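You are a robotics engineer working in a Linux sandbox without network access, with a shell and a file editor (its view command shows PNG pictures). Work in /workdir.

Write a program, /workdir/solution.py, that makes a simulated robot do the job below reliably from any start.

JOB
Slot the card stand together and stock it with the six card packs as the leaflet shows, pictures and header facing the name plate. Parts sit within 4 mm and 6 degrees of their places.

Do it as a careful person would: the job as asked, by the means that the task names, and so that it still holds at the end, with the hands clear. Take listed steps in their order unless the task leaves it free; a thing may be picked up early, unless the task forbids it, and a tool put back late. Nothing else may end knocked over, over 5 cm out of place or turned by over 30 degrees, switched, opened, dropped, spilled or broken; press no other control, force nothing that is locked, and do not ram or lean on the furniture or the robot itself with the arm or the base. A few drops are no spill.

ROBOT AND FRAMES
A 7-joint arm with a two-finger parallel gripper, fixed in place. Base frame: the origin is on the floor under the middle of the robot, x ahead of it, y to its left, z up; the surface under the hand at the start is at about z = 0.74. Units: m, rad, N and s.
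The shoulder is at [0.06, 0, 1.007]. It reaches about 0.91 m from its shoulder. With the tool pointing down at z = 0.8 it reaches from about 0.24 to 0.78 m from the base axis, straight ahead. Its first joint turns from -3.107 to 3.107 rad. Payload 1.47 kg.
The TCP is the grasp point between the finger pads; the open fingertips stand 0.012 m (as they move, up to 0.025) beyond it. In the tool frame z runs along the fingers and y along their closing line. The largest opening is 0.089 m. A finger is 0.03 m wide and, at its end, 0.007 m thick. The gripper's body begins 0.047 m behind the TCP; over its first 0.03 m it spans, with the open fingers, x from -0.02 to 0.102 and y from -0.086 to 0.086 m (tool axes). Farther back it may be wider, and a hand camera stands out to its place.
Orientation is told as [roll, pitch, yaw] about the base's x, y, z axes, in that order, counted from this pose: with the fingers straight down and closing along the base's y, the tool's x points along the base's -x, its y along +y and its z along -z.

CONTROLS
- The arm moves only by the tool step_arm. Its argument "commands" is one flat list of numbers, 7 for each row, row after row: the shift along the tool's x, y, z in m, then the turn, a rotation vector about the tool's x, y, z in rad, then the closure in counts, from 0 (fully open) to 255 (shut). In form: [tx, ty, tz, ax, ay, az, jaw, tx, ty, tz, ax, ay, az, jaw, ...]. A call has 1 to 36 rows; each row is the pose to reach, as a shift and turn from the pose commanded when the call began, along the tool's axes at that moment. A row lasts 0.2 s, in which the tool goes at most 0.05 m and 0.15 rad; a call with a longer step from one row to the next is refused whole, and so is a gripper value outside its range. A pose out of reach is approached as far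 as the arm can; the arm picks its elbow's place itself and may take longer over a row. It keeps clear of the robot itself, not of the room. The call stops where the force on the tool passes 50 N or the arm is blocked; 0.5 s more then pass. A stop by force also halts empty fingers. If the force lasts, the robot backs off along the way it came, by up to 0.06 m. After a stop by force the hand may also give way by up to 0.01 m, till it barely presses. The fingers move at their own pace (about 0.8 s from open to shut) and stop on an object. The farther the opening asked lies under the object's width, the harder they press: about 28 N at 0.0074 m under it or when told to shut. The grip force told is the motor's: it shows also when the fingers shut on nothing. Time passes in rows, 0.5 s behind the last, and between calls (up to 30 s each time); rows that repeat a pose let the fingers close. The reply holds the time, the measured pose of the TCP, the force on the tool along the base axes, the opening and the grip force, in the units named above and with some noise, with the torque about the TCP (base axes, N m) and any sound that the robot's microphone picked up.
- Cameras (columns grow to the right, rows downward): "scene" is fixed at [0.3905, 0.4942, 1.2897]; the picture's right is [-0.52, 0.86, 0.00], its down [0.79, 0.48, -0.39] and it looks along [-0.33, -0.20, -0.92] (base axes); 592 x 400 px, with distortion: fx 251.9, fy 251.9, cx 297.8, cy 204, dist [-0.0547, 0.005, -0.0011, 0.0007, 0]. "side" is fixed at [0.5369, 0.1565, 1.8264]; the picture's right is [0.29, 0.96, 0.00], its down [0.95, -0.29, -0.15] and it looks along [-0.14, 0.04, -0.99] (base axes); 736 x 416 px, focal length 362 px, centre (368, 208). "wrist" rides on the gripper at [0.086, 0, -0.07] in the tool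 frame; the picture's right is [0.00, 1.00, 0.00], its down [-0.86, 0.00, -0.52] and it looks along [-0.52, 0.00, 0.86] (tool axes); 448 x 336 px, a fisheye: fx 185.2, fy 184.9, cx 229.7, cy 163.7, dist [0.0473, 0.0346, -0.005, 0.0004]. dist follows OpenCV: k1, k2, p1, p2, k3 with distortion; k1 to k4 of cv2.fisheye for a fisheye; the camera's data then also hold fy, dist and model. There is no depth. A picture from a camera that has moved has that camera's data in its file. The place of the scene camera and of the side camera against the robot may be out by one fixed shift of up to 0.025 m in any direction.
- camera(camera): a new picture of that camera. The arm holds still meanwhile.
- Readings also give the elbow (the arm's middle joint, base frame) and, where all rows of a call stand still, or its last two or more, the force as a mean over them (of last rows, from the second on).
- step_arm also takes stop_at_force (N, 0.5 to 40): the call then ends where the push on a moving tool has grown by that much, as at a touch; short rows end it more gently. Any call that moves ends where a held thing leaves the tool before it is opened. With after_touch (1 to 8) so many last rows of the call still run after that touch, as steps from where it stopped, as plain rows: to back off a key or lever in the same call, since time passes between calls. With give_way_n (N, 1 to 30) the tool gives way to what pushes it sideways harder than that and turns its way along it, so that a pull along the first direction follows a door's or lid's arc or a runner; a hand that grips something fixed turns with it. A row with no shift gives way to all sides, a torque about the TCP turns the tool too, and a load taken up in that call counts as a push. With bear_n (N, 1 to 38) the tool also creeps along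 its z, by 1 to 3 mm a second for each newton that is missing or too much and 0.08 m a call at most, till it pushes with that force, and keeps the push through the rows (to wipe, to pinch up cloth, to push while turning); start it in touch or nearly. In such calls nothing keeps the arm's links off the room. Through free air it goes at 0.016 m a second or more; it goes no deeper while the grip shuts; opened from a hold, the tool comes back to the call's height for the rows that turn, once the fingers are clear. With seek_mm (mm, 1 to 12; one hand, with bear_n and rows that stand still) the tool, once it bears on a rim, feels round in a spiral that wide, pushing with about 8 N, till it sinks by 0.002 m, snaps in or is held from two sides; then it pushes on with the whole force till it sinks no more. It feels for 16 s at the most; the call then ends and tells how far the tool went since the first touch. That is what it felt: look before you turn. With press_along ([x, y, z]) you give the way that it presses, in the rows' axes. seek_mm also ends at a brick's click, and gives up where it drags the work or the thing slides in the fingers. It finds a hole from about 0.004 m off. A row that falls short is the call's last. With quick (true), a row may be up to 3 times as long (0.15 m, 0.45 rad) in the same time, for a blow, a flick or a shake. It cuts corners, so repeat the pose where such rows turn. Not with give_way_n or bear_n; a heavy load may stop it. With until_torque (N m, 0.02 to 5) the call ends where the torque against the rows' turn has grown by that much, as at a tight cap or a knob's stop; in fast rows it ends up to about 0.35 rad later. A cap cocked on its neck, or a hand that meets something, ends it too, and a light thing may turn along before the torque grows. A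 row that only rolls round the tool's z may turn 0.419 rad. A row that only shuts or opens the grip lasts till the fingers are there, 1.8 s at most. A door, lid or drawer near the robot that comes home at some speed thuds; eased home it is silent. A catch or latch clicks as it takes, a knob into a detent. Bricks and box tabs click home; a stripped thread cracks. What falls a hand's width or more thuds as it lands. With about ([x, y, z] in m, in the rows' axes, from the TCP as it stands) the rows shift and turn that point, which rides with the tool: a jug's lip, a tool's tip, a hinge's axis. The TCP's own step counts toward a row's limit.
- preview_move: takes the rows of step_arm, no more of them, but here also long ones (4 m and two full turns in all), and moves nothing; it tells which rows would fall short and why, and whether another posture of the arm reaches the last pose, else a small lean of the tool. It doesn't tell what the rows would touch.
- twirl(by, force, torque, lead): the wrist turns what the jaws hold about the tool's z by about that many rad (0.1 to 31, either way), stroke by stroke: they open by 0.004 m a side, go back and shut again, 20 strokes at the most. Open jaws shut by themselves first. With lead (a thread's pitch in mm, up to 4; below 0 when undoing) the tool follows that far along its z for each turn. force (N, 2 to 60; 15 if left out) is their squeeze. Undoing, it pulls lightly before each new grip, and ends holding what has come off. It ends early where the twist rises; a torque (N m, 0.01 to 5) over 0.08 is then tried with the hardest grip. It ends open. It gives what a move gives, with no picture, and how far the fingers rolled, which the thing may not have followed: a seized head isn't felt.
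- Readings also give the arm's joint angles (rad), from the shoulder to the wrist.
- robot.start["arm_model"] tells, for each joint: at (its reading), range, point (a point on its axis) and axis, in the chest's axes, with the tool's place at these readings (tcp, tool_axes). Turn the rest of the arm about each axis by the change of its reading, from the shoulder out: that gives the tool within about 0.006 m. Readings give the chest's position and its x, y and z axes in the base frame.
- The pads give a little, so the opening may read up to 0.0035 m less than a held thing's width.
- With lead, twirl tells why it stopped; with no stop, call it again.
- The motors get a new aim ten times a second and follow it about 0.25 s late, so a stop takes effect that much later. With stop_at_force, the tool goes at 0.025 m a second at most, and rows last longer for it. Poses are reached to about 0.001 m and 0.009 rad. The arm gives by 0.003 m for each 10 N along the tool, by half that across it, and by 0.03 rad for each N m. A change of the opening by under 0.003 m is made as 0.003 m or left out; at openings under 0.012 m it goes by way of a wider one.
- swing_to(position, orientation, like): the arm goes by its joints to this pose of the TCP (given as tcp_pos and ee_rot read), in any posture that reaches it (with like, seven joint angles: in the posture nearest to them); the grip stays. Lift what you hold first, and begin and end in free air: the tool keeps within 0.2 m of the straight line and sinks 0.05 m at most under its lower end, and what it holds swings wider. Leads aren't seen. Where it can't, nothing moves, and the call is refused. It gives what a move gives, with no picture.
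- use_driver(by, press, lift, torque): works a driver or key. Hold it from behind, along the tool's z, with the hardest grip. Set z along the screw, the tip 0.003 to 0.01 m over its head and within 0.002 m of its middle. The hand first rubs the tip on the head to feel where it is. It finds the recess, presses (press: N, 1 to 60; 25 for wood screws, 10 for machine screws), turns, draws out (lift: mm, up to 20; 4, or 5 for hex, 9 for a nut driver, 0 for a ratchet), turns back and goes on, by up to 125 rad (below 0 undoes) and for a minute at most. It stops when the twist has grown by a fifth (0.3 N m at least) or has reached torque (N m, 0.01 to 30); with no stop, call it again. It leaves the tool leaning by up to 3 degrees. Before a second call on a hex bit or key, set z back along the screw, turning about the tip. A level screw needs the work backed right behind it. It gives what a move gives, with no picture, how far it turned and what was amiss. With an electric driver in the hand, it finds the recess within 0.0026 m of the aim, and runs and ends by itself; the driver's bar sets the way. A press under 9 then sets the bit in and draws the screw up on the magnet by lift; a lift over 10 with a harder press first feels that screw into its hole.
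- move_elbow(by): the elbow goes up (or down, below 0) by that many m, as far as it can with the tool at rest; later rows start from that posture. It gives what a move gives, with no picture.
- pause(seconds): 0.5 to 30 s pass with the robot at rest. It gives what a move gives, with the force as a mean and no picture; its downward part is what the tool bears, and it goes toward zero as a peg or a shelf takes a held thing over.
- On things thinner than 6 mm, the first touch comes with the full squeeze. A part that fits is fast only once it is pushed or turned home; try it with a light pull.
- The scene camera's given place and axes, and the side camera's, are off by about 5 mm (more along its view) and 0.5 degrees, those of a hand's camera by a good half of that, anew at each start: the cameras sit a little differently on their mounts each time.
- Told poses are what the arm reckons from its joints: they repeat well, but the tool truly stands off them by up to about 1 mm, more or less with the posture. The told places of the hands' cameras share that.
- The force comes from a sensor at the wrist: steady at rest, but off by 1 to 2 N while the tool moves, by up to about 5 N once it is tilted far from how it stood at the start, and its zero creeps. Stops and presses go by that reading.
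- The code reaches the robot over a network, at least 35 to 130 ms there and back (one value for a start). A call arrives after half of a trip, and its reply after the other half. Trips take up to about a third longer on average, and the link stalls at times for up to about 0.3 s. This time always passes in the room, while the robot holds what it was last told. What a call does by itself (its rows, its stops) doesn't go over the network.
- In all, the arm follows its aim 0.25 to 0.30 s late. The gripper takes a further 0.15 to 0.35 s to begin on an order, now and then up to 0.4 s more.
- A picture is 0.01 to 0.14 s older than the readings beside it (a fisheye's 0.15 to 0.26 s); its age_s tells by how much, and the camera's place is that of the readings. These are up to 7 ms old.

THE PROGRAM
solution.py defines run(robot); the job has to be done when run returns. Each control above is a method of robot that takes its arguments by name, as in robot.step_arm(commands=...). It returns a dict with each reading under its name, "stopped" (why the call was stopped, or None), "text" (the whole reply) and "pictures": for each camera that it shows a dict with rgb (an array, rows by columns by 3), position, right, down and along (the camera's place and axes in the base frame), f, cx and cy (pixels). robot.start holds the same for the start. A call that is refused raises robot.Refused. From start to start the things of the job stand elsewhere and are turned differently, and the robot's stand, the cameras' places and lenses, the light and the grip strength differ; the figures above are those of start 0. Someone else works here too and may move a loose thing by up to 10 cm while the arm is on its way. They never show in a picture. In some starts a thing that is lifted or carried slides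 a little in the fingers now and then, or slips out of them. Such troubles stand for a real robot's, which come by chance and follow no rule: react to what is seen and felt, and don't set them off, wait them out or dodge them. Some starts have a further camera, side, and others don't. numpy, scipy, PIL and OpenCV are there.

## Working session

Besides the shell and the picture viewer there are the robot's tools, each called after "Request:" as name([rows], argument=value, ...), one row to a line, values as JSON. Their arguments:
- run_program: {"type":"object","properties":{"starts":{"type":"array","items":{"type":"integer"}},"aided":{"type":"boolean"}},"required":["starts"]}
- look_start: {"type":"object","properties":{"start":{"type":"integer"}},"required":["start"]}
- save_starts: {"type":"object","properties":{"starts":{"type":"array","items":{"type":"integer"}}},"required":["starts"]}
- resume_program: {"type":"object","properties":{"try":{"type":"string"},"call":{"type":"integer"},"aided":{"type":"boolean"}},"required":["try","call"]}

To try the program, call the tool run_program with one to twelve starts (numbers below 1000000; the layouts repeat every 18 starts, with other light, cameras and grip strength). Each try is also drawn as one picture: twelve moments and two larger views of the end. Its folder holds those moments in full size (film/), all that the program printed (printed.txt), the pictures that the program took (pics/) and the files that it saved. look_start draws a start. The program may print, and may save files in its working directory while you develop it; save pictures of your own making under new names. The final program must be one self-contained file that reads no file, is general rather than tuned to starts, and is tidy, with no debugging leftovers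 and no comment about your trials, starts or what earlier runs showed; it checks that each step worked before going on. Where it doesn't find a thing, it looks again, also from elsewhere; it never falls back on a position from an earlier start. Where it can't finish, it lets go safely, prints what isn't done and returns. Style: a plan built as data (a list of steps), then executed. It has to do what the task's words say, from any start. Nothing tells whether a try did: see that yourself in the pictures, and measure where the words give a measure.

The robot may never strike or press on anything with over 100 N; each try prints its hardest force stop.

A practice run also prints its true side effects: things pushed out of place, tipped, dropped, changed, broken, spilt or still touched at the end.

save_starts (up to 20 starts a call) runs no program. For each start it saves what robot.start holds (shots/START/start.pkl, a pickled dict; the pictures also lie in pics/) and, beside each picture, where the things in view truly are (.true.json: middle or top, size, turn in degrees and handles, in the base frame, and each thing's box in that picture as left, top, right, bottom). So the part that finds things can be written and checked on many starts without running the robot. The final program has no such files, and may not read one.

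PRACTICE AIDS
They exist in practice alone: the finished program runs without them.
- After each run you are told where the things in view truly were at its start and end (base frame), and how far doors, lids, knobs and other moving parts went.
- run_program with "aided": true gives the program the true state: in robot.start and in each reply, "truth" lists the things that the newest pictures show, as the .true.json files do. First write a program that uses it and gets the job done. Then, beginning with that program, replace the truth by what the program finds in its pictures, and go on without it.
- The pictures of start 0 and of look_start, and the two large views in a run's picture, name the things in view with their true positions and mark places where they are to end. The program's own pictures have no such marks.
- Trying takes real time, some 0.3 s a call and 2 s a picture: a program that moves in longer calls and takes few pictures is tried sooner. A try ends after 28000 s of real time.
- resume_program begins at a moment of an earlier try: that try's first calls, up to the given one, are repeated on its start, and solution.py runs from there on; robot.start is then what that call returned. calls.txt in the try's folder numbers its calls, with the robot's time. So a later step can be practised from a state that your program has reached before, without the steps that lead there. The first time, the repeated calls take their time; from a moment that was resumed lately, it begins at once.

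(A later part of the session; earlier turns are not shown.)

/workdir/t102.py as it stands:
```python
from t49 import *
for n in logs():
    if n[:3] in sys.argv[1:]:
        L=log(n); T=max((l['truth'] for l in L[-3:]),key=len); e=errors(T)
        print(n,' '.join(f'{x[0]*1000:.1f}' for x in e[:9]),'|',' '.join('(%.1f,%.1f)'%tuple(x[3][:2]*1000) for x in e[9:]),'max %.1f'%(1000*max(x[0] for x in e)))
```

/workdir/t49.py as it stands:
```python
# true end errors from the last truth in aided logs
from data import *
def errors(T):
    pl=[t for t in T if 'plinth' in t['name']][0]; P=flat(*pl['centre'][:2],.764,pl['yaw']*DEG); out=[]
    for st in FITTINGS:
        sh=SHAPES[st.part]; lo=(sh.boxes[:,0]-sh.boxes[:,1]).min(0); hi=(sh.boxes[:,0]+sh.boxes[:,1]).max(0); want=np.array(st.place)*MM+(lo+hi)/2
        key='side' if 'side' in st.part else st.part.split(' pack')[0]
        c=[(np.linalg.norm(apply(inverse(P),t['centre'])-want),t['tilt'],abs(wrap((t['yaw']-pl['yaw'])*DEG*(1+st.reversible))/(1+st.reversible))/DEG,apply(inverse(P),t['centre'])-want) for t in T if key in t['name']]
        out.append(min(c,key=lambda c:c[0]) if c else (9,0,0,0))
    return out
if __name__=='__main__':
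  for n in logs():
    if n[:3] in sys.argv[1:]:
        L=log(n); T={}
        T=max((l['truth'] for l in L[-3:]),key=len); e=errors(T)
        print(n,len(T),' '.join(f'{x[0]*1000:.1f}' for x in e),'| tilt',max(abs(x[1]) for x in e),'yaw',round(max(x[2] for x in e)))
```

Request:
run_program(starts=[236,237,238,239,240,241,242,243,244,245,246,247], aided=true)

```text
start 236: the program ran to its end; ended at 769 s after 369 calls; force stops 0; side effects: none; picture: runs/073_start236/film.png
truly, at the start (base frame, m): stand plinth middle [0.53, 0.276, 0.755], turned -45.0 degrees; stepped side middle [0.365, 0.464, 0.824], turned -135.0 degrees; stepped side middle [0.409, 0.508, 0.824], turned -135.0 degrees; low rail middle [0.269, 0.368, 0.771], turned -45.0 degrees; tall rail middle [0.301, 0.4, 0.788], turned -45.0 degrees; tall rail middle [0.332, 0.431, 0.788], turned -45.0 degrees; header panel middle [0.445, 0.544, 0.814], turned -45.0 degrees; divided shelf middle [0.764, 0.156, 0.772], turned -45.0 degrees; strawberry card pack middle [0.758, -0.031, 0.784], turned 110.0 degrees; strawberry card pack middle [0.731, -0.146, 0.75], turned -157.0 degrees; divided shelf middle [0.802, 0.035, 0.772], turned 145.0 degrees; sunflower card pack middle [0.887, 0.194, 0.784], turned -26.0 degrees; sunflower card pack middle [0.632, -0.038, 0.784], turned -79.0 degrees; divided shelf middle [0.629, 0.375, 0.772], turned -45.0 degrees; rose card pack middle [0.672, 0.148, 0.784], turned -42.0 degrees; rose card pack middle [0.692, 0.035, 0.784], turned 120.0 degrees
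truly, at the end (base frame, m): stand plinth middle [0.531, 0.276, 0.755], turned -45.0 degrees; stepped side middle [0.474, 0.334, 0.825], turned -45.0 degrees; stepped side middle [0.588, 0.219, 0.825], turned -45.0 degrees; low rail middle [0.494, 0.239, 0.786], turned -45.0 degrees; tall rail middle [0.519, 0.264, 0.803], turned 135.0 degrees; tall rail middle [0.544, 0.289, 0.837], turned 135.0 degrees; header panel middle [0.568, 0.314, 0.897], turned -45.0 degrees; divided shelf middle [0.532, 0.277, 0.83], turned -45.0 degrees; strawberry card pack middle [0.536, 0.221, 0.813], turned -44.0 degrees; strawberry card pack middle [0.476, 0.282, 0.813], turned -45.0 degrees; divided shelf middle [0.557, 0.302, 0.864], turned 135.0 degrees; sunflower card pack middle [0.499, 0.306, 0.847], turned -45.0 degrees; sunflower card pack middle [0.561, 0.245, 0.847], turned -45.0 degrees; divided shelf middle [0.507, 0.252, 0.796], turned 135.0 degrees; rose card pack middle [0.524, 0.331, 0.881], turned -45.0 degrees; rose card pack middle [0.586, 0.271, 0.881], turned -45.0 degrees
The stand is built and stocked.
move sunflower pack aside w20 lean 45>45; lose shelf; t350 #45 TROUBLE the shelf is not where it was None z0.855; move strawberry pack aside w76 lean 0>0 | worst 1.9

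start 237: the program ran to its end; ended at 954 s after 421 calls; force stops 0; side effects: none; picture: runs/073_start237/film.png
truly, at the start (base frame, m): stand plinth middle [0.46, 0.205, 0.755], turned -45.0 degrees; stepped side middle [0.295, 0.393, 0.824], turned -135.0 degrees; stepped side middle [0.338, 0.437, 0.824], turned -135.0 degrees; low rail middle [0.198, 0.297, 0.771], turned -45.0 degrees; tall rail middle [0.23, 0.329, 0.788], turned -45.0 degrees; tall rail middle [0.262, 0.361, 0.788], turned -45.0 degrees; header panel middle [0.375, 0.474, 0.814], turned -45.0 degrees; divided shelf middle [0.693, 0.085, 0.772], turned -45.0 degrees; strawberry card pack middle [0.555, 0.032, 0.784], turned -42.0 degrees; strawberry card pack middle [0.631, 0.012, 0.784], turned -53.0 degrees; divided shelf middle [0.803, 0.147, 0.772], turned -142.0 degrees; sunflower card pack middle [0.783, -0.002, 0.784], turned 73.0 degrees; sunflower card pack middle [0.681, -0.029, 0.784], turned -131.0 degrees; divided shelf middle [0.62, 0.226, 0.772], turned 136.0 degrees; rose card pack middle [0.485, -0.048, 0.784], turned -49.0 degrees; rose card pack middle [0.718, -0.082, 0.784], turned -145.0 degrees
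truly, at the end (base frame, m): stand plinth middle [0.461, 0.207, 0.755], turned -45.0 degrees; stepped side middle [0.404, 0.264, 0.825], turned -45.0 degrees; stepped side middle [0.518, 0.15, 0.825], turned -45.0 degrees; low rail middle [0.424, 0.17, 0.786], turned 135.0 degrees; tall rail middle [0.449, 0.195, 0.803], turned 135.0 degrees; tall rail middle [0.474, 0.219, 0.837], turned -45.0 degrees; header panel middle [0.499, 0.244, 0.897], turned -45.0 degrees; divided shelf middle [0.487, 0.232, 0.864], turned -45.0 degrees; strawberry card pack middle [0.406, 0.214, 0.813], turned -46.0 degrees; strawberry card pack middle [0.467, 0.152, 0.813], turned -46.0 degrees; divided shelf middle [0.436, 0.182, 0.796], turned 135.0 degrees; sunflower card pack middle [0.491, 0.176, 0.847], turned -45.0 degrees; sunflower card pack middle [0.432, 0.238, 0.847], turned -45.0 degrees; divided shelf middle [0.462, 0.208, 0.83], turned -45.0 degrees; rose card pack middle [0.455, 0.263, 0.881], turned -45.0 degrees; rose card pack middle [0.518, 0.201, 0.881], turned -45.0 degrees
The stand is built and stocked.
review right side redo []; t337 #46 TROUBLE the part slipped out of the fingers shelf z1.059; lose shelf; lose shelf; lose shelf; t354 #49 TROUBLE no shelf can be taken None z1.007; move shelf aside w29 lean 15>15; t574 #67 TROUBLE the part slipped out of the fingers shelf z0.913; lose shelf; move shelf aside w4 lean 28>62 | worst 1.9

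start 238: the program ran to its end; ended at 679 s after 357 calls; force stops 0; side effects: none; picture: runs/073_start238/film.png
truly, at the start (base frame, m): stand plinth middle [0.495, 0.265, 0.755], turned 56.0 degrees; stepped side middle [0.368, 0.431, 0.824], turned -135.0 degrees; stepped side middle [0.412, 0.475, 0.824], turned -135.0 degrees; low rail middle [0.272, 0.335, 0.771], turned -45.0 degrees; tall rail middle [0.304, 0.366, 0.788], turned -45.0 degrees; tall rail middle [0.336, 0.398, 0.788], turned -45.0 degrees; header panel middle [0.448, 0.512, 0.814], turned -45.0 degrees; divided shelf middle [0.768, 0.124, 0.772], turned -45.0 degrees; strawberry card pack middle [0.63, 0.07, 0.784], turned -42.0 degrees; strawberry card pack middle [0.632, -0.038, 0.784], turned -115.0 degrees; divided shelf middle [0.881, 0.161, 0.772], turned 17.0 degrees; sunflower card pack middle [0.757, 0.035, 0.784], turned -42.0 degrees; sunflower card pack middle [0.757, -0.036, 0.784], turned 126.0 degrees; divided shelf middle [0.679, 0.247, 0.772], turned 44.0 degrees; rose card pack middle [0.676, 0.116, 0.784], turned -42.0 degrees; rose card pack middle [0.722, -0.096, 0.784], turned -129.0 degrees
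truly, at the end (base frame, m): stand plinth middle [0.495, 0.265, 0.755], turned 56.0 degrees; stepped side middle [0.449, 0.199, 0.825], turned 55.0 degrees; stepped side middle [0.541, 0.332, 0.825], turned 55.0 degrees; low rail middle [0.538, 0.236, 0.786], turned -125.0 degrees; tall rail middle [0.509, 0.256, 0.803], turned -124.0 degrees; tall rail middle [0.48, 0.275, 0.837], turned -124.0 degrees; header panel middle [0.451, 0.295, 0.897], turned 56.0 degrees; divided shelf middle [0.524, 0.246, 0.796], turned 55.0 degrees; strawberry card pack middle [0.548, 0.282, 0.813], turned 56.0 degrees; strawberry card pack middle [0.5, 0.211, 0.813], turned 56.0 degrees; divided shelf middle [0.466, 0.286, 0.864], turned 56.0 degrees; sunflower card pack middle [0.471, 0.231, 0.847], turned 56.0 degrees; sunflower card pack middle [0.519, 0.302, 0.847], turned 55.0 degrees; divided shelf middle [0.494, 0.266, 0.83], turned 56.0 degrees; rose card pack middle [0.441, 0.25, 0.881], turned 55.0 degrees; rose card pack middle [0.489, 0.321, 0.881], turned 56.0 degrees
The stand is built and stocked.
move shelf aside w29 lean 35>35; review right side redo []; lose shelf; t324 #44 TROUBLE the shelf is not where it was None z0.858; centred strawberry pack | worst 1.4

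start 239: the program ran to its end; ended at 667 s after 337 calls; force stops 0; side effects: none; picture: runs/073_start239/film.png
truly, at the start (base frame, m): stand plinth middle [0.395, 0.319, 0.755], turned -155.0 degrees; stepped side middle [0.259, 0.5, 0.824], turned -135.0 degrees; stepped side middle [0.303, 0.543, 0.824], turned -135.0 degrees; low rail middle [0.163, 0.403, 0.771], turned -45.0 degrees; tall rail middle [0.194, 0.435, 0.788], turned -45.0 degrees; tall rail middle [0.226, 0.467, 0.788], turned -45.0 degrees; header panel middle [0.339, 0.58, 0.814], turned -45.0 degrees; divided shelf middle [0.63, 0.2, 0.772], turned 146.0 degrees; strawberry card pack middle [0.52, 0.138, 0.784], turned -42.0 degrees; strawberry card pack middle [0.615, -0.035, 0.784], turned 113.0 degrees; divided shelf middle [0.704, 0.237, 0.772], turned -45.0 degrees; sunflower card pack middle [0.789, 0.26, 0.784], turned -92.0 degrees; sunflower card pack middle [0.474, 0.092, 0.784], turned -49.0 degrees; divided shelf middle [0.523, 0.41, 0.772], turned -45.0 degrees; rose card pack middle [0.566, 0.184, 0.784], turned -42.0 degrees; rose card pack middle [0.73, 0.078, 0.784], turned -153.0 degrees
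truly, at the end (base frame, m): stand plinth middle [0.395, 0.319, 0.755], turned -155.0 degrees; stepped side middle [0.469, 0.353, 0.825], turned -155.0 degrees; stepped side middle [0.322, 0.285, 0.825], turned -155.0 degrees; low rail middle [0.373, 0.366, 0.786], turned 25.0 degrees; tall rail middle [0.388, 0.334, 0.803], turned 25.0 degrees; tall rail middle [0.403, 0.302, 0.837], turned 25.0 degrees; header panel middle [0.418, 0.271, 0.897], turned -155.0 degrees; divided shelf middle [0.411, 0.286, 0.864], turned 25.0 degrees; strawberry card pack middle [0.344, 0.333, 0.813], turned -155.0 degrees; strawberry card pack middle [0.421, 0.37, 0.813], turned -155.0 degrees; divided shelf middle [0.396, 0.318, 0.83], turned -155.0 degrees; sunflower card pack middle [0.356, 0.301, 0.847], turned -155.0 degrees; sunflower card pack middle [0.434, 0.336, 0.847], turned -155.0 degrees; divided shelf middle [0.381, 0.349, 0.796], turned 25.0 degrees; rose card pack middle [0.449, 0.305, 0.881], turned -155.0 degrees; rose card pack middle [0.371, 0.27, 0.881], turned -156.0 degrees
The stand is built and stocked.
review right side redo []; centred strawberry pack | worst 1.9

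start 240: the program ran to its end; ended at 1002 s after 481 calls; force stops 0; side effects: none; picture: runs/073_start240/film.png
truly, at the start (base frame, m): stand plinth middle [0.391, 0.175, 0.755], turned 149.0 degrees; stepped side middle [0.287, 0.416, 0.824], turned -135.0 degrees; stepped side middle [0.331, 0.46, 0.824], turned -135.0 degrees; low rail middle [0.191, 0.32, 0.771], turned -45.0 degrees; tall rail middle [0.222, 0.351, 0.788], turned -45.0 degrees; tall rail middle [0.254, 0.383, 0.788], turned -45.0 degrees; header panel middle [0.368, 0.496, 0.814], turned -45.0 degrees; divided shelf middle [0.685, 0.107, 0.772], turned -45.0 degrees; strawberry card pack middle [0.604, 0.064, 0.784], turned -114.0 degrees; strawberry card pack middle [0.598, -0.092, 0.784], turned 120.0 degrees; divided shelf middle [0.731, 0.153, 0.772], turned -45.0 degrees; sunflower card pack middle [0.747, -0.021, 0.784], turned 48.0 degrees; sunflower card pack middle [0.674, 0.001, 0.784], turned 131.0 degrees; divided shelf middle [0.551, 0.326, 0.772], turned -45.0 degrees; rose card pack middle [0.798, 0.154, 0.784], turned 126.0 degrees; rose card pack middle [0.542, 0.0, 0.784], turned -63.0 degrees
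truly, at the end (base frame, m): stand plinth middle [0.391, 0.175, 0.755], turned 149.0 degrees; stepped side middle [0.46, 0.133, 0.825], turned 149.0 degrees; stepped side middle [0.322, 0.216, 0.825], turned 149.0 degrees; low rail middle [0.418, 0.22, 0.786], turned -31.0 degrees; tall rail middle [0.4, 0.19, 0.803], turned -31.0 degrees; tall rail middle [0.382, 0.16, 0.837], turned -31.0 degrees; header panel middle [0.364, 0.13, 0.897], turned 149.0 degrees; divided shelf middle [0.372, 0.145, 0.864], turned 149.0 degrees; strawberry card pack middle [0.446, 0.182, 0.813], turned 149.0 degrees; strawberry card pack middle [0.372, 0.227, 0.813], turned 149.0 degrees; divided shelf middle [0.408, 0.205, 0.796], turned -31.0 degrees; sunflower card pack middle [0.428, 0.152, 0.847], turned 150.0 degrees; sunflower card pack middle [0.354, 0.197, 0.847], turned 149.0 degrees; divided shelf middle [0.39, 0.175, 0.83], turned -31.0 degrees; rose card pack middle [0.336, 0.167, 0.881], turned 150.0 degrees; rose card pack middle [0.41, 0.123, 0.881], turned 150.0 degrees
The stand is built and stocked.
review left side redo []; review right side redo []; t387 #52 TROUBLE the part slipped out of the fingers shelf z0.961; lose shelf; t490 #67 TROUBLE the part slipped out of the fingers rose pack z1.037; lose rose pack; move rose pack aside w76 lean 0>0; move rose pack aside w76 lean 28>62; read turned rose pack; move rose pack aside w20 lean 25>65; move rose pack aside w76 lean 15>15; t927 #119 TROUBLE the part slipped out of the fingers strawberry pack z0.978; lose strawberry pack | worst 1.9

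start 241: the program ran to its end; ended at 952 s after 477 calls; force stops 0; side effects: none; picture: runs/073_start241/film.png
truly, at the start (base frame, m): stand plinth middle [0.486, 0.253, 0.755], turned -41.0 degrees; stepped side middle [0.39, 0.484, 0.824], turned -137.0 degrees; stepped side middle [0.435, 0.527, 0.824], turned -137.0 degrees; low rail middle [0.291, 0.39, 0.771], turned -47.0 degrees; tall rail middle [0.323, 0.421, 0.788], turned -47.0 degrees; tall rail middle [0.356, 0.452, 0.788], turned -47.0 degrees; header panel middle [0.472, 0.562, 0.814], turned -47.0 degrees; divided shelf middle [0.78, 0.165, 0.772], turned -47.0 degrees; strawberry card pack middle [0.863, 0.063, 0.784], turned 7.0 degrees; strawberry card pack middle [0.634, 0.015, 0.784], turned -52.0 degrees; divided shelf middle [0.91, 0.187, 0.772], turned -93.0 degrees; sunflower card pack middle [0.696, 0.067, 0.784], turned 43.0 degrees; sunflower card pack middle [0.676, 0.145, 0.784], turned -143.0 degrees; divided shelf middle [0.604, 0.38, 0.772], turned 91.0 degrees; rose card pack middle [0.685, -0.096, 0.784], turned 124.0 degrees; rose card pack middle [0.741, -0.053, 0.784], turned 55.0 degrees
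truly, at the end (base frame, m): stand plinth middle [0.486, 0.254, 0.755], turned -41.0 degrees; stepped side middle [0.426, 0.308, 0.825], turned -41.0 degrees; stepped side middle [0.547, 0.201, 0.825], turned -41.0 degrees; low rail middle [0.452, 0.215, 0.786], turned -41.0 degrees; tall rail middle [0.475, 0.241, 0.803], turned 139.0 degrees; tall rail middle [0.498, 0.268, 0.837], turned 139.0 degrees; header panel middle [0.521, 0.294, 0.897], turned -41.0 degrees; divided shelf middle [0.464, 0.228, 0.796], turned -41.0 degrees; strawberry card pack middle [0.495, 0.2, 0.813], turned -41.0 degrees; strawberry card pack middle [0.431, 0.257, 0.813], turned -41.0 degrees; divided shelf middle [0.487, 0.254, 0.83], turned -41.0 degrees; sunflower card pack middle [0.453, 0.283, 0.847], turned -40.0 degrees; sunflower card pack middle [0.519, 0.225, 0.847], turned -42.0 degrees; divided shelf middle [0.51, 0.28, 0.864], turned 139.0 degrees; rose card pack middle [0.478, 0.309, 0.881], turned -41.0 degrees; rose card pack middle [0.543, 0.252, 0.881], turned -41.0 degrees
The stand is built and stocked.
move shelf aside w4 lean 45>45; review left side redo []; t184 #25 TROUBLE the part slipped out of the fingers right side z0.945; lose right side; move right side aside w76 lean 13>0; t227 #30 TROUBLE the part slipped out of the fingers right side z0.878; lose right side; move right side aside w76 lean 36>55; review right side redo ['right side']; review tall rail redo []; lose strawberry pack; t639 #84 TROUBLE the strawberry pack is not where it was None z0.863; centred rose pack; centred sunflower pack; move strawberry pack aside w20 lean 25>25 | worst 2.2

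start 242: the program ran to its end; ended at 791 s after 394 calls; force stops 0; side effects: none; picture: runs/073_start242/film.png
truly, at the start (base frame, m): stand plinth middle [0.448, 0.146, 0.755], turned 78.0 degrees; stepped side middle [0.33, 0.358, 0.824], turned -135.0 degrees; stepped side middle [0.374, 0.402, 0.824], turned -135.0 degrees; low rail middle [0.233, 0.262, 0.771], turned -45.0 degrees; tall rail middle [0.265, 0.293, 0.788], turned -45.0 degrees; tall rail middle [0.297, 0.325, 0.788], turned -45.0 degrees; header panel middle [0.41, 0.438, 0.814], turned -45.0 degrees; divided shelf middle [0.728, 0.049, 0.772], turned -45.0 degrees; strawberry card pack middle [0.804, -0.071, 0.784], turned 41.0 degrees; strawberry card pack middle [0.766, -0.183, 0.753], turned 75.0 degrees; divided shelf middle [0.861, 0.091, 0.772], turned -148.0 degrees; sunflower card pack middle [0.718, -0.039, 0.784], turned -42.0 degrees; sunflower card pack middle [0.577, -0.03, 0.784], turned 32.0 degrees; divided shelf middle [0.594, 0.269, 0.772], turned -45.0 degrees; rose card pack middle [0.636, 0.042, 0.784], turned -42.0 degrees; rose card pack middle [0.653, -0.088, 0.784], turned 95.0 degrees
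truly, at the end (base frame, m): stand plinth middle [0.448, 0.146, 0.755], turned 78.0 degrees; stepped side middle [0.431, 0.067, 0.825], turned 78.0 degrees; stepped side middle [0.465, 0.225, 0.825], turned 78.0 degrees; low rail middle [0.499, 0.135, 0.786], turned -102.0 degrees; tall rail middle [0.465, 0.142, 0.803], turned -102.0 degrees; tall rail middle [0.431, 0.15, 0.837], turned 78.0 degrees; header panel middle [0.397, 0.157, 0.897], turned 78.0 degrees; divided shelf middle [0.447, 0.147, 0.83], turned 78.0 degrees; strawberry card pack middle [0.491, 0.18, 0.813], turned 78.0 degrees; strawberry card pack middle [0.473, 0.096, 0.813], turned 78.0 degrees; divided shelf middle [0.481, 0.138, 0.796], turned -102.0 degrees; sunflower card pack middle [0.457, 0.188, 0.847], turned 78.0 degrees; sunflower card pack middle [0.438, 0.103, 0.847], turned 78.0 degrees; divided shelf middle [0.413, 0.153, 0.864], turned 78.0 degrees; rose card pack middle [0.404, 0.111, 0.881], turned 78.0 degrees; rose card pack middle [0.422, 0.195, 0.881], turned 78.0 degrees
The stand is built and stocked.
review header redo []; move shelf aside w29 lean 35>35; move strawberry pack aside w76 lean 52>35; read turned strawberry pack; move strawberry pack aside w76 lean 25>65; move strawberry pack aside w76 lean 28>62; centred strawberry pack | worst 1.9

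start 243: the program ran to its end; ended at 613 s after 328 calls; force stops 0; side effects: none; picture: runs/073_start243/film.png
truly, at the start (base frame, m): stand plinth middle [0.486, 0.257, 0.755], turned 54.0 degrees; stepped side middle [0.307, 0.453, 0.824], turned -131.0 degrees; stepped side middle [0.348, 0.5, 0.824], turned -131.0 degrees; low rail middle [0.218, 0.35, 0.771], turned -41.0 degrees; tall rail middle [0.248, 0.384, 0.788], turned -41.0 degrees; tall rail middle [0.277, 0.418, 0.788], turned -41.0 degrees; header panel middle [0.382, 0.539, 0.814], turned -41.0 degrees; divided shelf middle [0.727, 0.174, 0.772], turned -41.0 degrees; strawberry card pack middle [0.593, 0.111, 0.784], turned -38.0 degrees; strawberry card pack middle [0.676, 0.002, 0.784], turned 20.0 degrees; divided shelf middle [0.84, 0.242, 0.772], turned 23.0 degrees; sunflower card pack middle [0.723, 0.085, 0.784], turned -38.0 degrees; sunflower card pack middle [0.555, 0.049, 0.784], turned 62.0 degrees; divided shelf middle [0.565, 0.404, 0.772], turned -47.0 degrees; rose card pack middle [0.584, -0.031, 0.784], turned -49.0 degrees; rose card pack middle [0.771, 0.024, 0.784], turned -135.0 degrees
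truly, at the end (base frame, m): stand plinth middle [0.486, 0.257, 0.755], turned 54.0 degrees; stepped side middle [0.438, 0.192, 0.825], turned 54.0 degrees; stepped side middle [0.533, 0.323, 0.825], turned 54.0 degrees; low rail middle [0.528, 0.226, 0.786], turned -126.0 degrees; tall rail middle [0.5, 0.247, 0.803], turned 54.0 degrees; tall rail middle [0.472, 0.268, 0.837], turned 54.0 degrees; header panel middle [0.443, 0.288, 0.897], turned 54.0 degrees; divided shelf middle [0.457, 0.279, 0.864], turned 54.0 degrees; strawberry card pack middle [0.491, 0.201, 0.813], turned 54.0 degrees; strawberry card pack middle [0.541, 0.271, 0.813], turned 54.0 degrees; divided shelf middle [0.486, 0.258, 0.83], turned 54.0 degrees; sunflower card pack middle [0.512, 0.292, 0.847], turned 54.0 degrees; sunflower card pack middle [0.46, 0.222, 0.847], turned 54.0 degrees; divided shelf middle [0.513, 0.237, 0.796], turned -126.0 degrees; rose card pack middle [0.432, 0.243, 0.881], turned 54.0 degrees; rose card pack middle [0.483, 0.312, 0.881], turned 54.0 degrees
The stand is built and stocked.
move shelf aside w29 lean 35>35; review left side redo [] | worst 2.1

start 244: the program ran to its end; ended at 699 s after 340 calls; force stops 0; side effects: none; picture: runs/073_start244/film.png
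truly, at the start (base frame, m): stand plinth middle [0.437, 0.243, 0.755], turned -129.0 degrees; stepped side middle [0.324, 0.421, 0.824], turned -134.0 degrees; stepped side middle [0.367, 0.465, 0.824], turned -134.0 degrees; low rail middle [0.229, 0.323, 0.771], turned -44.0 degrees; tall rail middle [0.26, 0.355, 0.788], turned -44.0 degrees; tall rail middle [0.292, 0.387, 0.788], turned -44.0 degrees; header panel middle [0.403, 0.502, 0.814], turned -44.0 degrees; divided shelf middle [0.727, 0.118, 0.772], turned -44.0 degrees; strawberry card pack middle [0.598, 0.054, 0.784], turned -74.0 degrees; strawberry card pack middle [0.699, -0.126, 0.783], turned 102.0 degrees; divided shelf middle [0.869, 0.179, 0.772], turned 75.0 degrees; sunflower card pack middle [0.737, 0.026, 0.784], turned -55.0 degrees; sunflower card pack middle [0.531, -0.017, 0.784], turned -27.0 degrees; divided shelf middle [0.59, 0.335, 0.772], turned -44.0 degrees; rose card pack middle [0.635, 0.109, 0.784], turned -41.0 degrees; rose card pack middle [0.714, -0.042, 0.784], turned 102.0 degrees
truly, at the end (base frame, m): stand plinth middle [0.438, 0.243, 0.755], turned -129.0 degrees; stepped side middle [0.489, 0.305, 0.825], turned -130.0 degrees; stepped side middle [0.386, 0.18, 0.825], turned -130.0 degrees; low rail middle [0.397, 0.276, 0.786], turned 51.0 degrees; tall rail middle [0.425, 0.254, 0.803], turned 51.0 degrees; tall rail middle [0.452, 0.231, 0.837], turned -129.0 degrees; header panel middle [0.478, 0.209, 0.897], turned -130.0 degrees; divided shelf middle [0.465, 0.219, 0.864], turned -130.0 degrees; strawberry card pack middle [0.382, 0.232, 0.813], turned -129.0 degrees; strawberry card pack middle [0.438, 0.298, 0.813], turned -130.0 degrees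; divided shelf middle [0.439, 0.242, 0.83], turned 50.0 degrees; sunflower card pack middle [0.41, 0.21, 0.847], turned -129.0 degrees; sunflower card pack middle [0.465, 0.277, 0.847], turned -129.0 degrees; divided shelf middle [0.412, 0.265, 0.796], turned 51.0 degrees; rose card pack middle [0.492, 0.255, 0.881], turned -130.0 degrees; rose card pack middle [0.437, 0.187, 0.881], turned -129.0 degrees
The stand is built and stocked.
move shelf aside w4 lean 35>35 | worst 2.2

start 245: the program ran to its end; ended at 707 s after 342 calls; force stops 0; side effects: none; picture: runs/073_start245/film.png
truly, at the start (base frame, m): stand plinth middle [0.493, 0.207, 0.755], turned -138.0 degrees; stepped side middle [0.371, 0.399, 0.824], turned -134.0 degrees; stepped side middle [0.414, 0.443, 0.824], turned -134.0 degrees; low rail middle [0.276, 0.301, 0.771], turned -44.0 degrees; tall rail middle [0.307, 0.333, 0.788], turned -44.0 degrees; tall rail middle [0.339, 0.365, 0.788], turned -44.0 degrees; header panel middle [0.45, 0.48, 0.814], turned -44.0 degrees; divided shelf middle [0.797, 0.093, 0.772], turned 125.0 degrees; strawberry card pack middle [0.636, 0.04, 0.784], turned -41.0 degrees; strawberry card pack middle [0.634, -0.113, 0.784], turned -38.0 degrees; divided shelf middle [0.801, 0.178, 0.772], turned 140.0 degrees; sunflower card pack middle [0.771, 0.023, 0.784], turned -41.0 degrees; sunflower card pack middle [0.591, -0.006, 0.784], turned -48.0 degrees; divided shelf middle [0.663, 0.293, 0.772], turned 132.0 degrees; rose card pack middle [0.699, 0.075, 0.784], turned -112.0 degrees; rose card pack middle [0.813, -0.064, 0.784], turned -65.0 degrees
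truly, at the end (base frame, m): stand plinth middle [0.493, 0.207, 0.755], turned -138.0 degrees; stepped side middle [0.554, 0.26, 0.825], turned -138.0 degrees; stepped side middle [0.433, 0.153, 0.825], turned -138.0 degrees; low rail middle [0.458, 0.246, 0.786], turned -138.0 degrees; tall rail middle [0.482, 0.219, 0.803], turned -138.0 degrees; tall rail middle [0.505, 0.193, 0.837], turned 42.0 degrees; header panel middle [0.528, 0.167, 0.897], turned -138.0 degrees; divided shelf middle [0.494, 0.206, 0.83], turned 42.0 degrees; strawberry card pack middle [0.502, 0.262, 0.813], turned -138.0 degrees; strawberry card pack middle [0.438, 0.205, 0.813], turned -138.0 degrees; divided shelf middle [0.517, 0.181, 0.864], turned 42.0 degrees; sunflower card pack middle [0.461, 0.179, 0.847], turned -138.0 degrees; sunflower card pack middle [0.525, 0.236, 0.847], turned -138.0 degrees; divided shelf middle [0.471, 0.232, 0.796], turned -138.0 degrees; rose card pack middle [0.484, 0.152, 0.881], turned -138.0 degrees; rose card pack middle [0.548, 0.21, 0.881], turned -138.0 degrees
The stand is built and stocked.
review left side redo []; t278 #40 TROUBLE the fingers missed the shelf shelf z0.813; lose shelf | worst 1.3

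start 246: the program ran to its end; ended at 589 s after 314 calls; force stops 0; side effects: none; picture: runs/073_start246/film.png
truly, at the start (base frame, m): stand plinth middle [0.371, 0.22, 0.755], turned 84.0 degrees; stepped side middle [0.231, 0.446, 0.824], turned -135.0 degrees; stepped side middle [0.275, 0.489, 0.824], turned -135.0 degrees; low rail middle [0.134, 0.349, 0.771], turned -45.0 degrees; tall rail middle [0.166, 0.381, 0.788], turned -45.0 degrees; tall rail middle [0.198, 0.413, 0.788], turned -45.0 degrees; header panel middle [0.312, 0.526, 0.814], turned -45.0 degrees; divided shelf middle [0.628, 0.136, 0.772], turned -45.0 degrees; strawberry card pack middle [0.49, 0.083, 0.784], turned -42.0 degrees; strawberry card pack middle [0.534, -0.075, 0.784], turned -149.0 degrees; divided shelf middle [0.717, 0.053, 0.772], turned 47.0 degrees; sunflower card pack middle [0.769, 0.197, 0.784], turned -129.0 degrees; sunflower card pack middle [0.606, 0.06, 0.784], turned -64.0 degrees; divided shelf middle [0.495, 0.355, 0.772], turned -45.0 degrees; rose card pack middle [0.636, 0.215, 0.784], turned 142.0 degrees; rose card pack middle [0.699, 0.137, 0.784], turned -28.0 degrees
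truly, at the end (base frame, m): stand plinth middle [0.371, 0.22, 0.755], turned 84.0 degrees; stepped side middle [0.363, 0.14, 0.825], turned 84.0 degrees; stepped side middle [0.379, 0.301, 0.825], turned 84.0 degrees; low rail middle [0.423, 0.215, 0.786], turned -96.0 degrees; tall rail middle [0.388, 0.218, 0.803], turned -96.0 degrees; tall rail middle [0.353, 0.222, 0.837], turned -96.0 degrees; header panel middle [0.319, 0.226, 0.897], turned 84.0 degrees; divided shelf middle [0.336, 0.224, 0.864], turned 84.0 degrees; strawberry card pack middle [0.41, 0.26, 0.813], turned 85.0 degrees; strawberry card pack middle [0.4, 0.174, 0.813], turned 85.0 degrees; divided shelf middle [0.371, 0.221, 0.83], turned -95.0 degrees; sunflower card pack middle [0.375, 0.264, 0.847], turned 84.0 degrees; sunflower card pack middle [0.366, 0.178, 0.847], turned 85.0 degrees; rose card pack middle [0.332, 0.181, 0.881], turned 84.0 degrees; rose card pack middle [0.34, 0.267, 0.881], turned 84.0 degrees; project board middle [0.477, 0.338, 0.743], turned -45.0 degrees
The stand is built and stocked.
centred strawberry pack | worst 1.5

start 247: the program ran to its end; ended at 972 s after 458 calls; force stops 0; side effects: none; picture: runs/073_start247/film.png
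truly, at the start (base frame, m): stand plinth middle [0.464, 0.346, 0.755], turned 153.0 degrees; stepped side middle [0.301, 0.538, 0.824], turned -132.0 degrees; stepped side middle [0.342, 0.584, 0.824], turned -132.0 degrees; low rail middle [0.209, 0.437, 0.771], turned -42.0 degrees; tall rail middle [0.239, 0.47, 0.788], turned -42.0 degrees; tall rail middle [0.269, 0.504, 0.788], turned -42.0 degrees; header panel middle [0.377, 0.622, 0.814], turned -42.0 degrees; divided shelf middle [0.714, 0.25, 0.772], turned -42.0 degrees; strawberry card pack middle [0.625, 0.194, 0.784], turned -128.0 degrees; strawberry card pack middle [0.554, 0.066, 0.784], turned -50.0 degrees; divided shelf middle [0.758, 0.298, 0.772], turned -42.0 degrees; sunflower card pack middle [0.856, 0.28, 0.784], turned -32.0 degrees; sunflower card pack middle [0.535, 0.142, 0.784], turned -46.0 degrees; divided shelf middle [0.595, 0.446, 0.772], turned 118.0 degrees; rose card pack middle [0.718, 0.168, 0.784], turned -76.0 degrees; rose card pack middle [0.678, 0.014, 0.784], turned -143.0 degrees
truly, at the end (base frame, m): stand plinth middle [0.464, 0.346, 0.755], turned 153.0 degrees; stepped side middle [0.536, 0.309, 0.825], turned 153.0 degrees; stepped side middle [0.391, 0.382, 0.825], turned 153.0 degrees; low rail middle [0.487, 0.392, 0.786], turned 153.0 degrees; tall rail middle [0.471, 0.361, 0.803], turned -27.0 degrees; tall rail middle [0.455, 0.33, 0.837], turned -27.0 degrees; header panel middle [0.44, 0.299, 0.897], turned 153.0 degrees; divided shelf middle [0.463, 0.345, 0.83], turned 153.0 degrees; strawberry card pack middle [0.441, 0.397, 0.813], turned 154.0 degrees; strawberry card pack middle [0.518, 0.358, 0.813], turned 153.0 degrees; divided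 shelf middle [0.447, 0.314, 0.864], turned 153.0 degrees; sunflower card pack middle [0.503, 0.326, 0.847], turned 154.0 degrees; sunflower card pack middle [0.424, 0.365, 0.847], turned 153.0 degrees; divided shelf middle [0.478, 0.378, 0.796], turned 153.0 degrees; rose card pack middle [0.409, 0.334, 0.881], turned 154.0 degrees; rose card pack middle [0.485, 0.295, 0.881], turned 153.0 degrees
The stand is built and stocked.
move sunflower pack aside w76 lean 45>45; review left side redo []; t376 #50 TROUBLE the part slipped out of the fingers shelf z0.962; lose shelf; move shelf aside w4 lean 7>0; move shelf aside w4 lean 35>55; t601 #79 TROUBLE the part slipped out of the fingers rose pack z1.082; lose rose pack; move sunflower pack aside w20 lean 0>0; move rose pack aside w76 lean 0>0; move rose pack aside w76 lean 28>62 | worst 1.8
```

```bash
cd /workdir; python3 t102.py 073
```

```text
073_start236 0.7 0.9 0.3 0.6 0.9 0.9 1.8 1.5 1.2 | (-1.8,-1.1) (0.4,0.4) (-1.8,-1.4) (1.1,-0.7) (-1.1,0.4) (0.4,-0.4) max 2.3
073_start237 0.9 0.9 0.3 0.6 0.8 0.9 1.4 1.5 0.6 | (-1.8,0.4) (2.5,1.1) (-0.4,1.4) (1.1,-0.7) (-1.8,1.1) (1.1,0.4) max 2.8
073_start238 1.6 0.8 0.7 1.0 0.6 0.8 1.5 1.5 0.8 | (-0.6,1.4) (1.1,1.3) (0.4,0.9) (2.1,0.8) (0.0,0.7) (1.7,0.6) max 2.2
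073_start239 0.4 1.0 0.7 1.0 1.3 1.0 1.8 1.5 2.0 | (-1.0,0.5) (0.5,-0.7) (-0.5,1.1) (1.0,-0.2) (-3.1,-0.2) (-1.7,0.8) max 3.1
073_start240 0.8 1.3 0.3 0.3 0.3 0.3 1.1 1.1 1.1 | (-1.1,-0.2) (1.0,0.2) (-1.6,0.7) (1.0,0.2) (-1.5,0.7) (1.1,0.2) max 1.7
073_start241 1.6 0.7 0.8 0.6 1.0 0.7 1.2 1.1 1.2 | (-0.1,1.3) (2.3,0.9) (-1.9,0.2) (1.9,-0.2) (-1.5,1.2) (0.2,0.2) max 2.5
073_start242 0.7 0.7 0.5 0.5 0.5 0.4 1.0 1.5 1.5 | (-1.4,0.8) (0.5,0.6) (-2.1,0.8) (1.0,-0.1) (-1.7,0.2) (0.2,0.0) max 2.3
073_start243 0.9 0.9 0.6 0.4 0.8 0.6 1.7 1.1 1.5 | (-1.1,0.5) (0.7,-0.2) (-1.6,0.5) (1.6,-0.5) (-0.4,-2.0) (1.7,-1.3) max 2.1
073_start244 1.3 0.8 0.4 0.7 1.1 1.3 2.0 1.5 1.3 | (-1.3,-0.6) (2.1,-0.5) (-1.4,-0.4) (1.3,-1.0) (-0.7,0.4) (1.8,-1.6) max 2.4
073_start245 1.5 0.8 0.3 1.3 1.1 1.0 0.8 1.5 1.8 | (-0.9,-0.4) (1.5,-0.1) (-1.2,-0.1) (0.5,-0.6) (-1.5,0.1) (0.2,-0.3) max 1.8
073_start246 1.2 0.5 0.6 0.5 0.7 0.6 0.6 1.1 1.9 | (-0.9,-0.3) (1.5,0.7) (-0.3,0.6) (2.2,0.6) (-0.7,1.4) (1.9,0.4) max 2.3
073_start247 0.6 1.0 1.2 1.2 1.2 0.4 1.5 1.5 2.1 | (0.1,0.9) (1.6,0.7) (-1.8,0.1) (2.3,1.2) (-0.7,-0.2) (1.6,0.0) max 2.6
```

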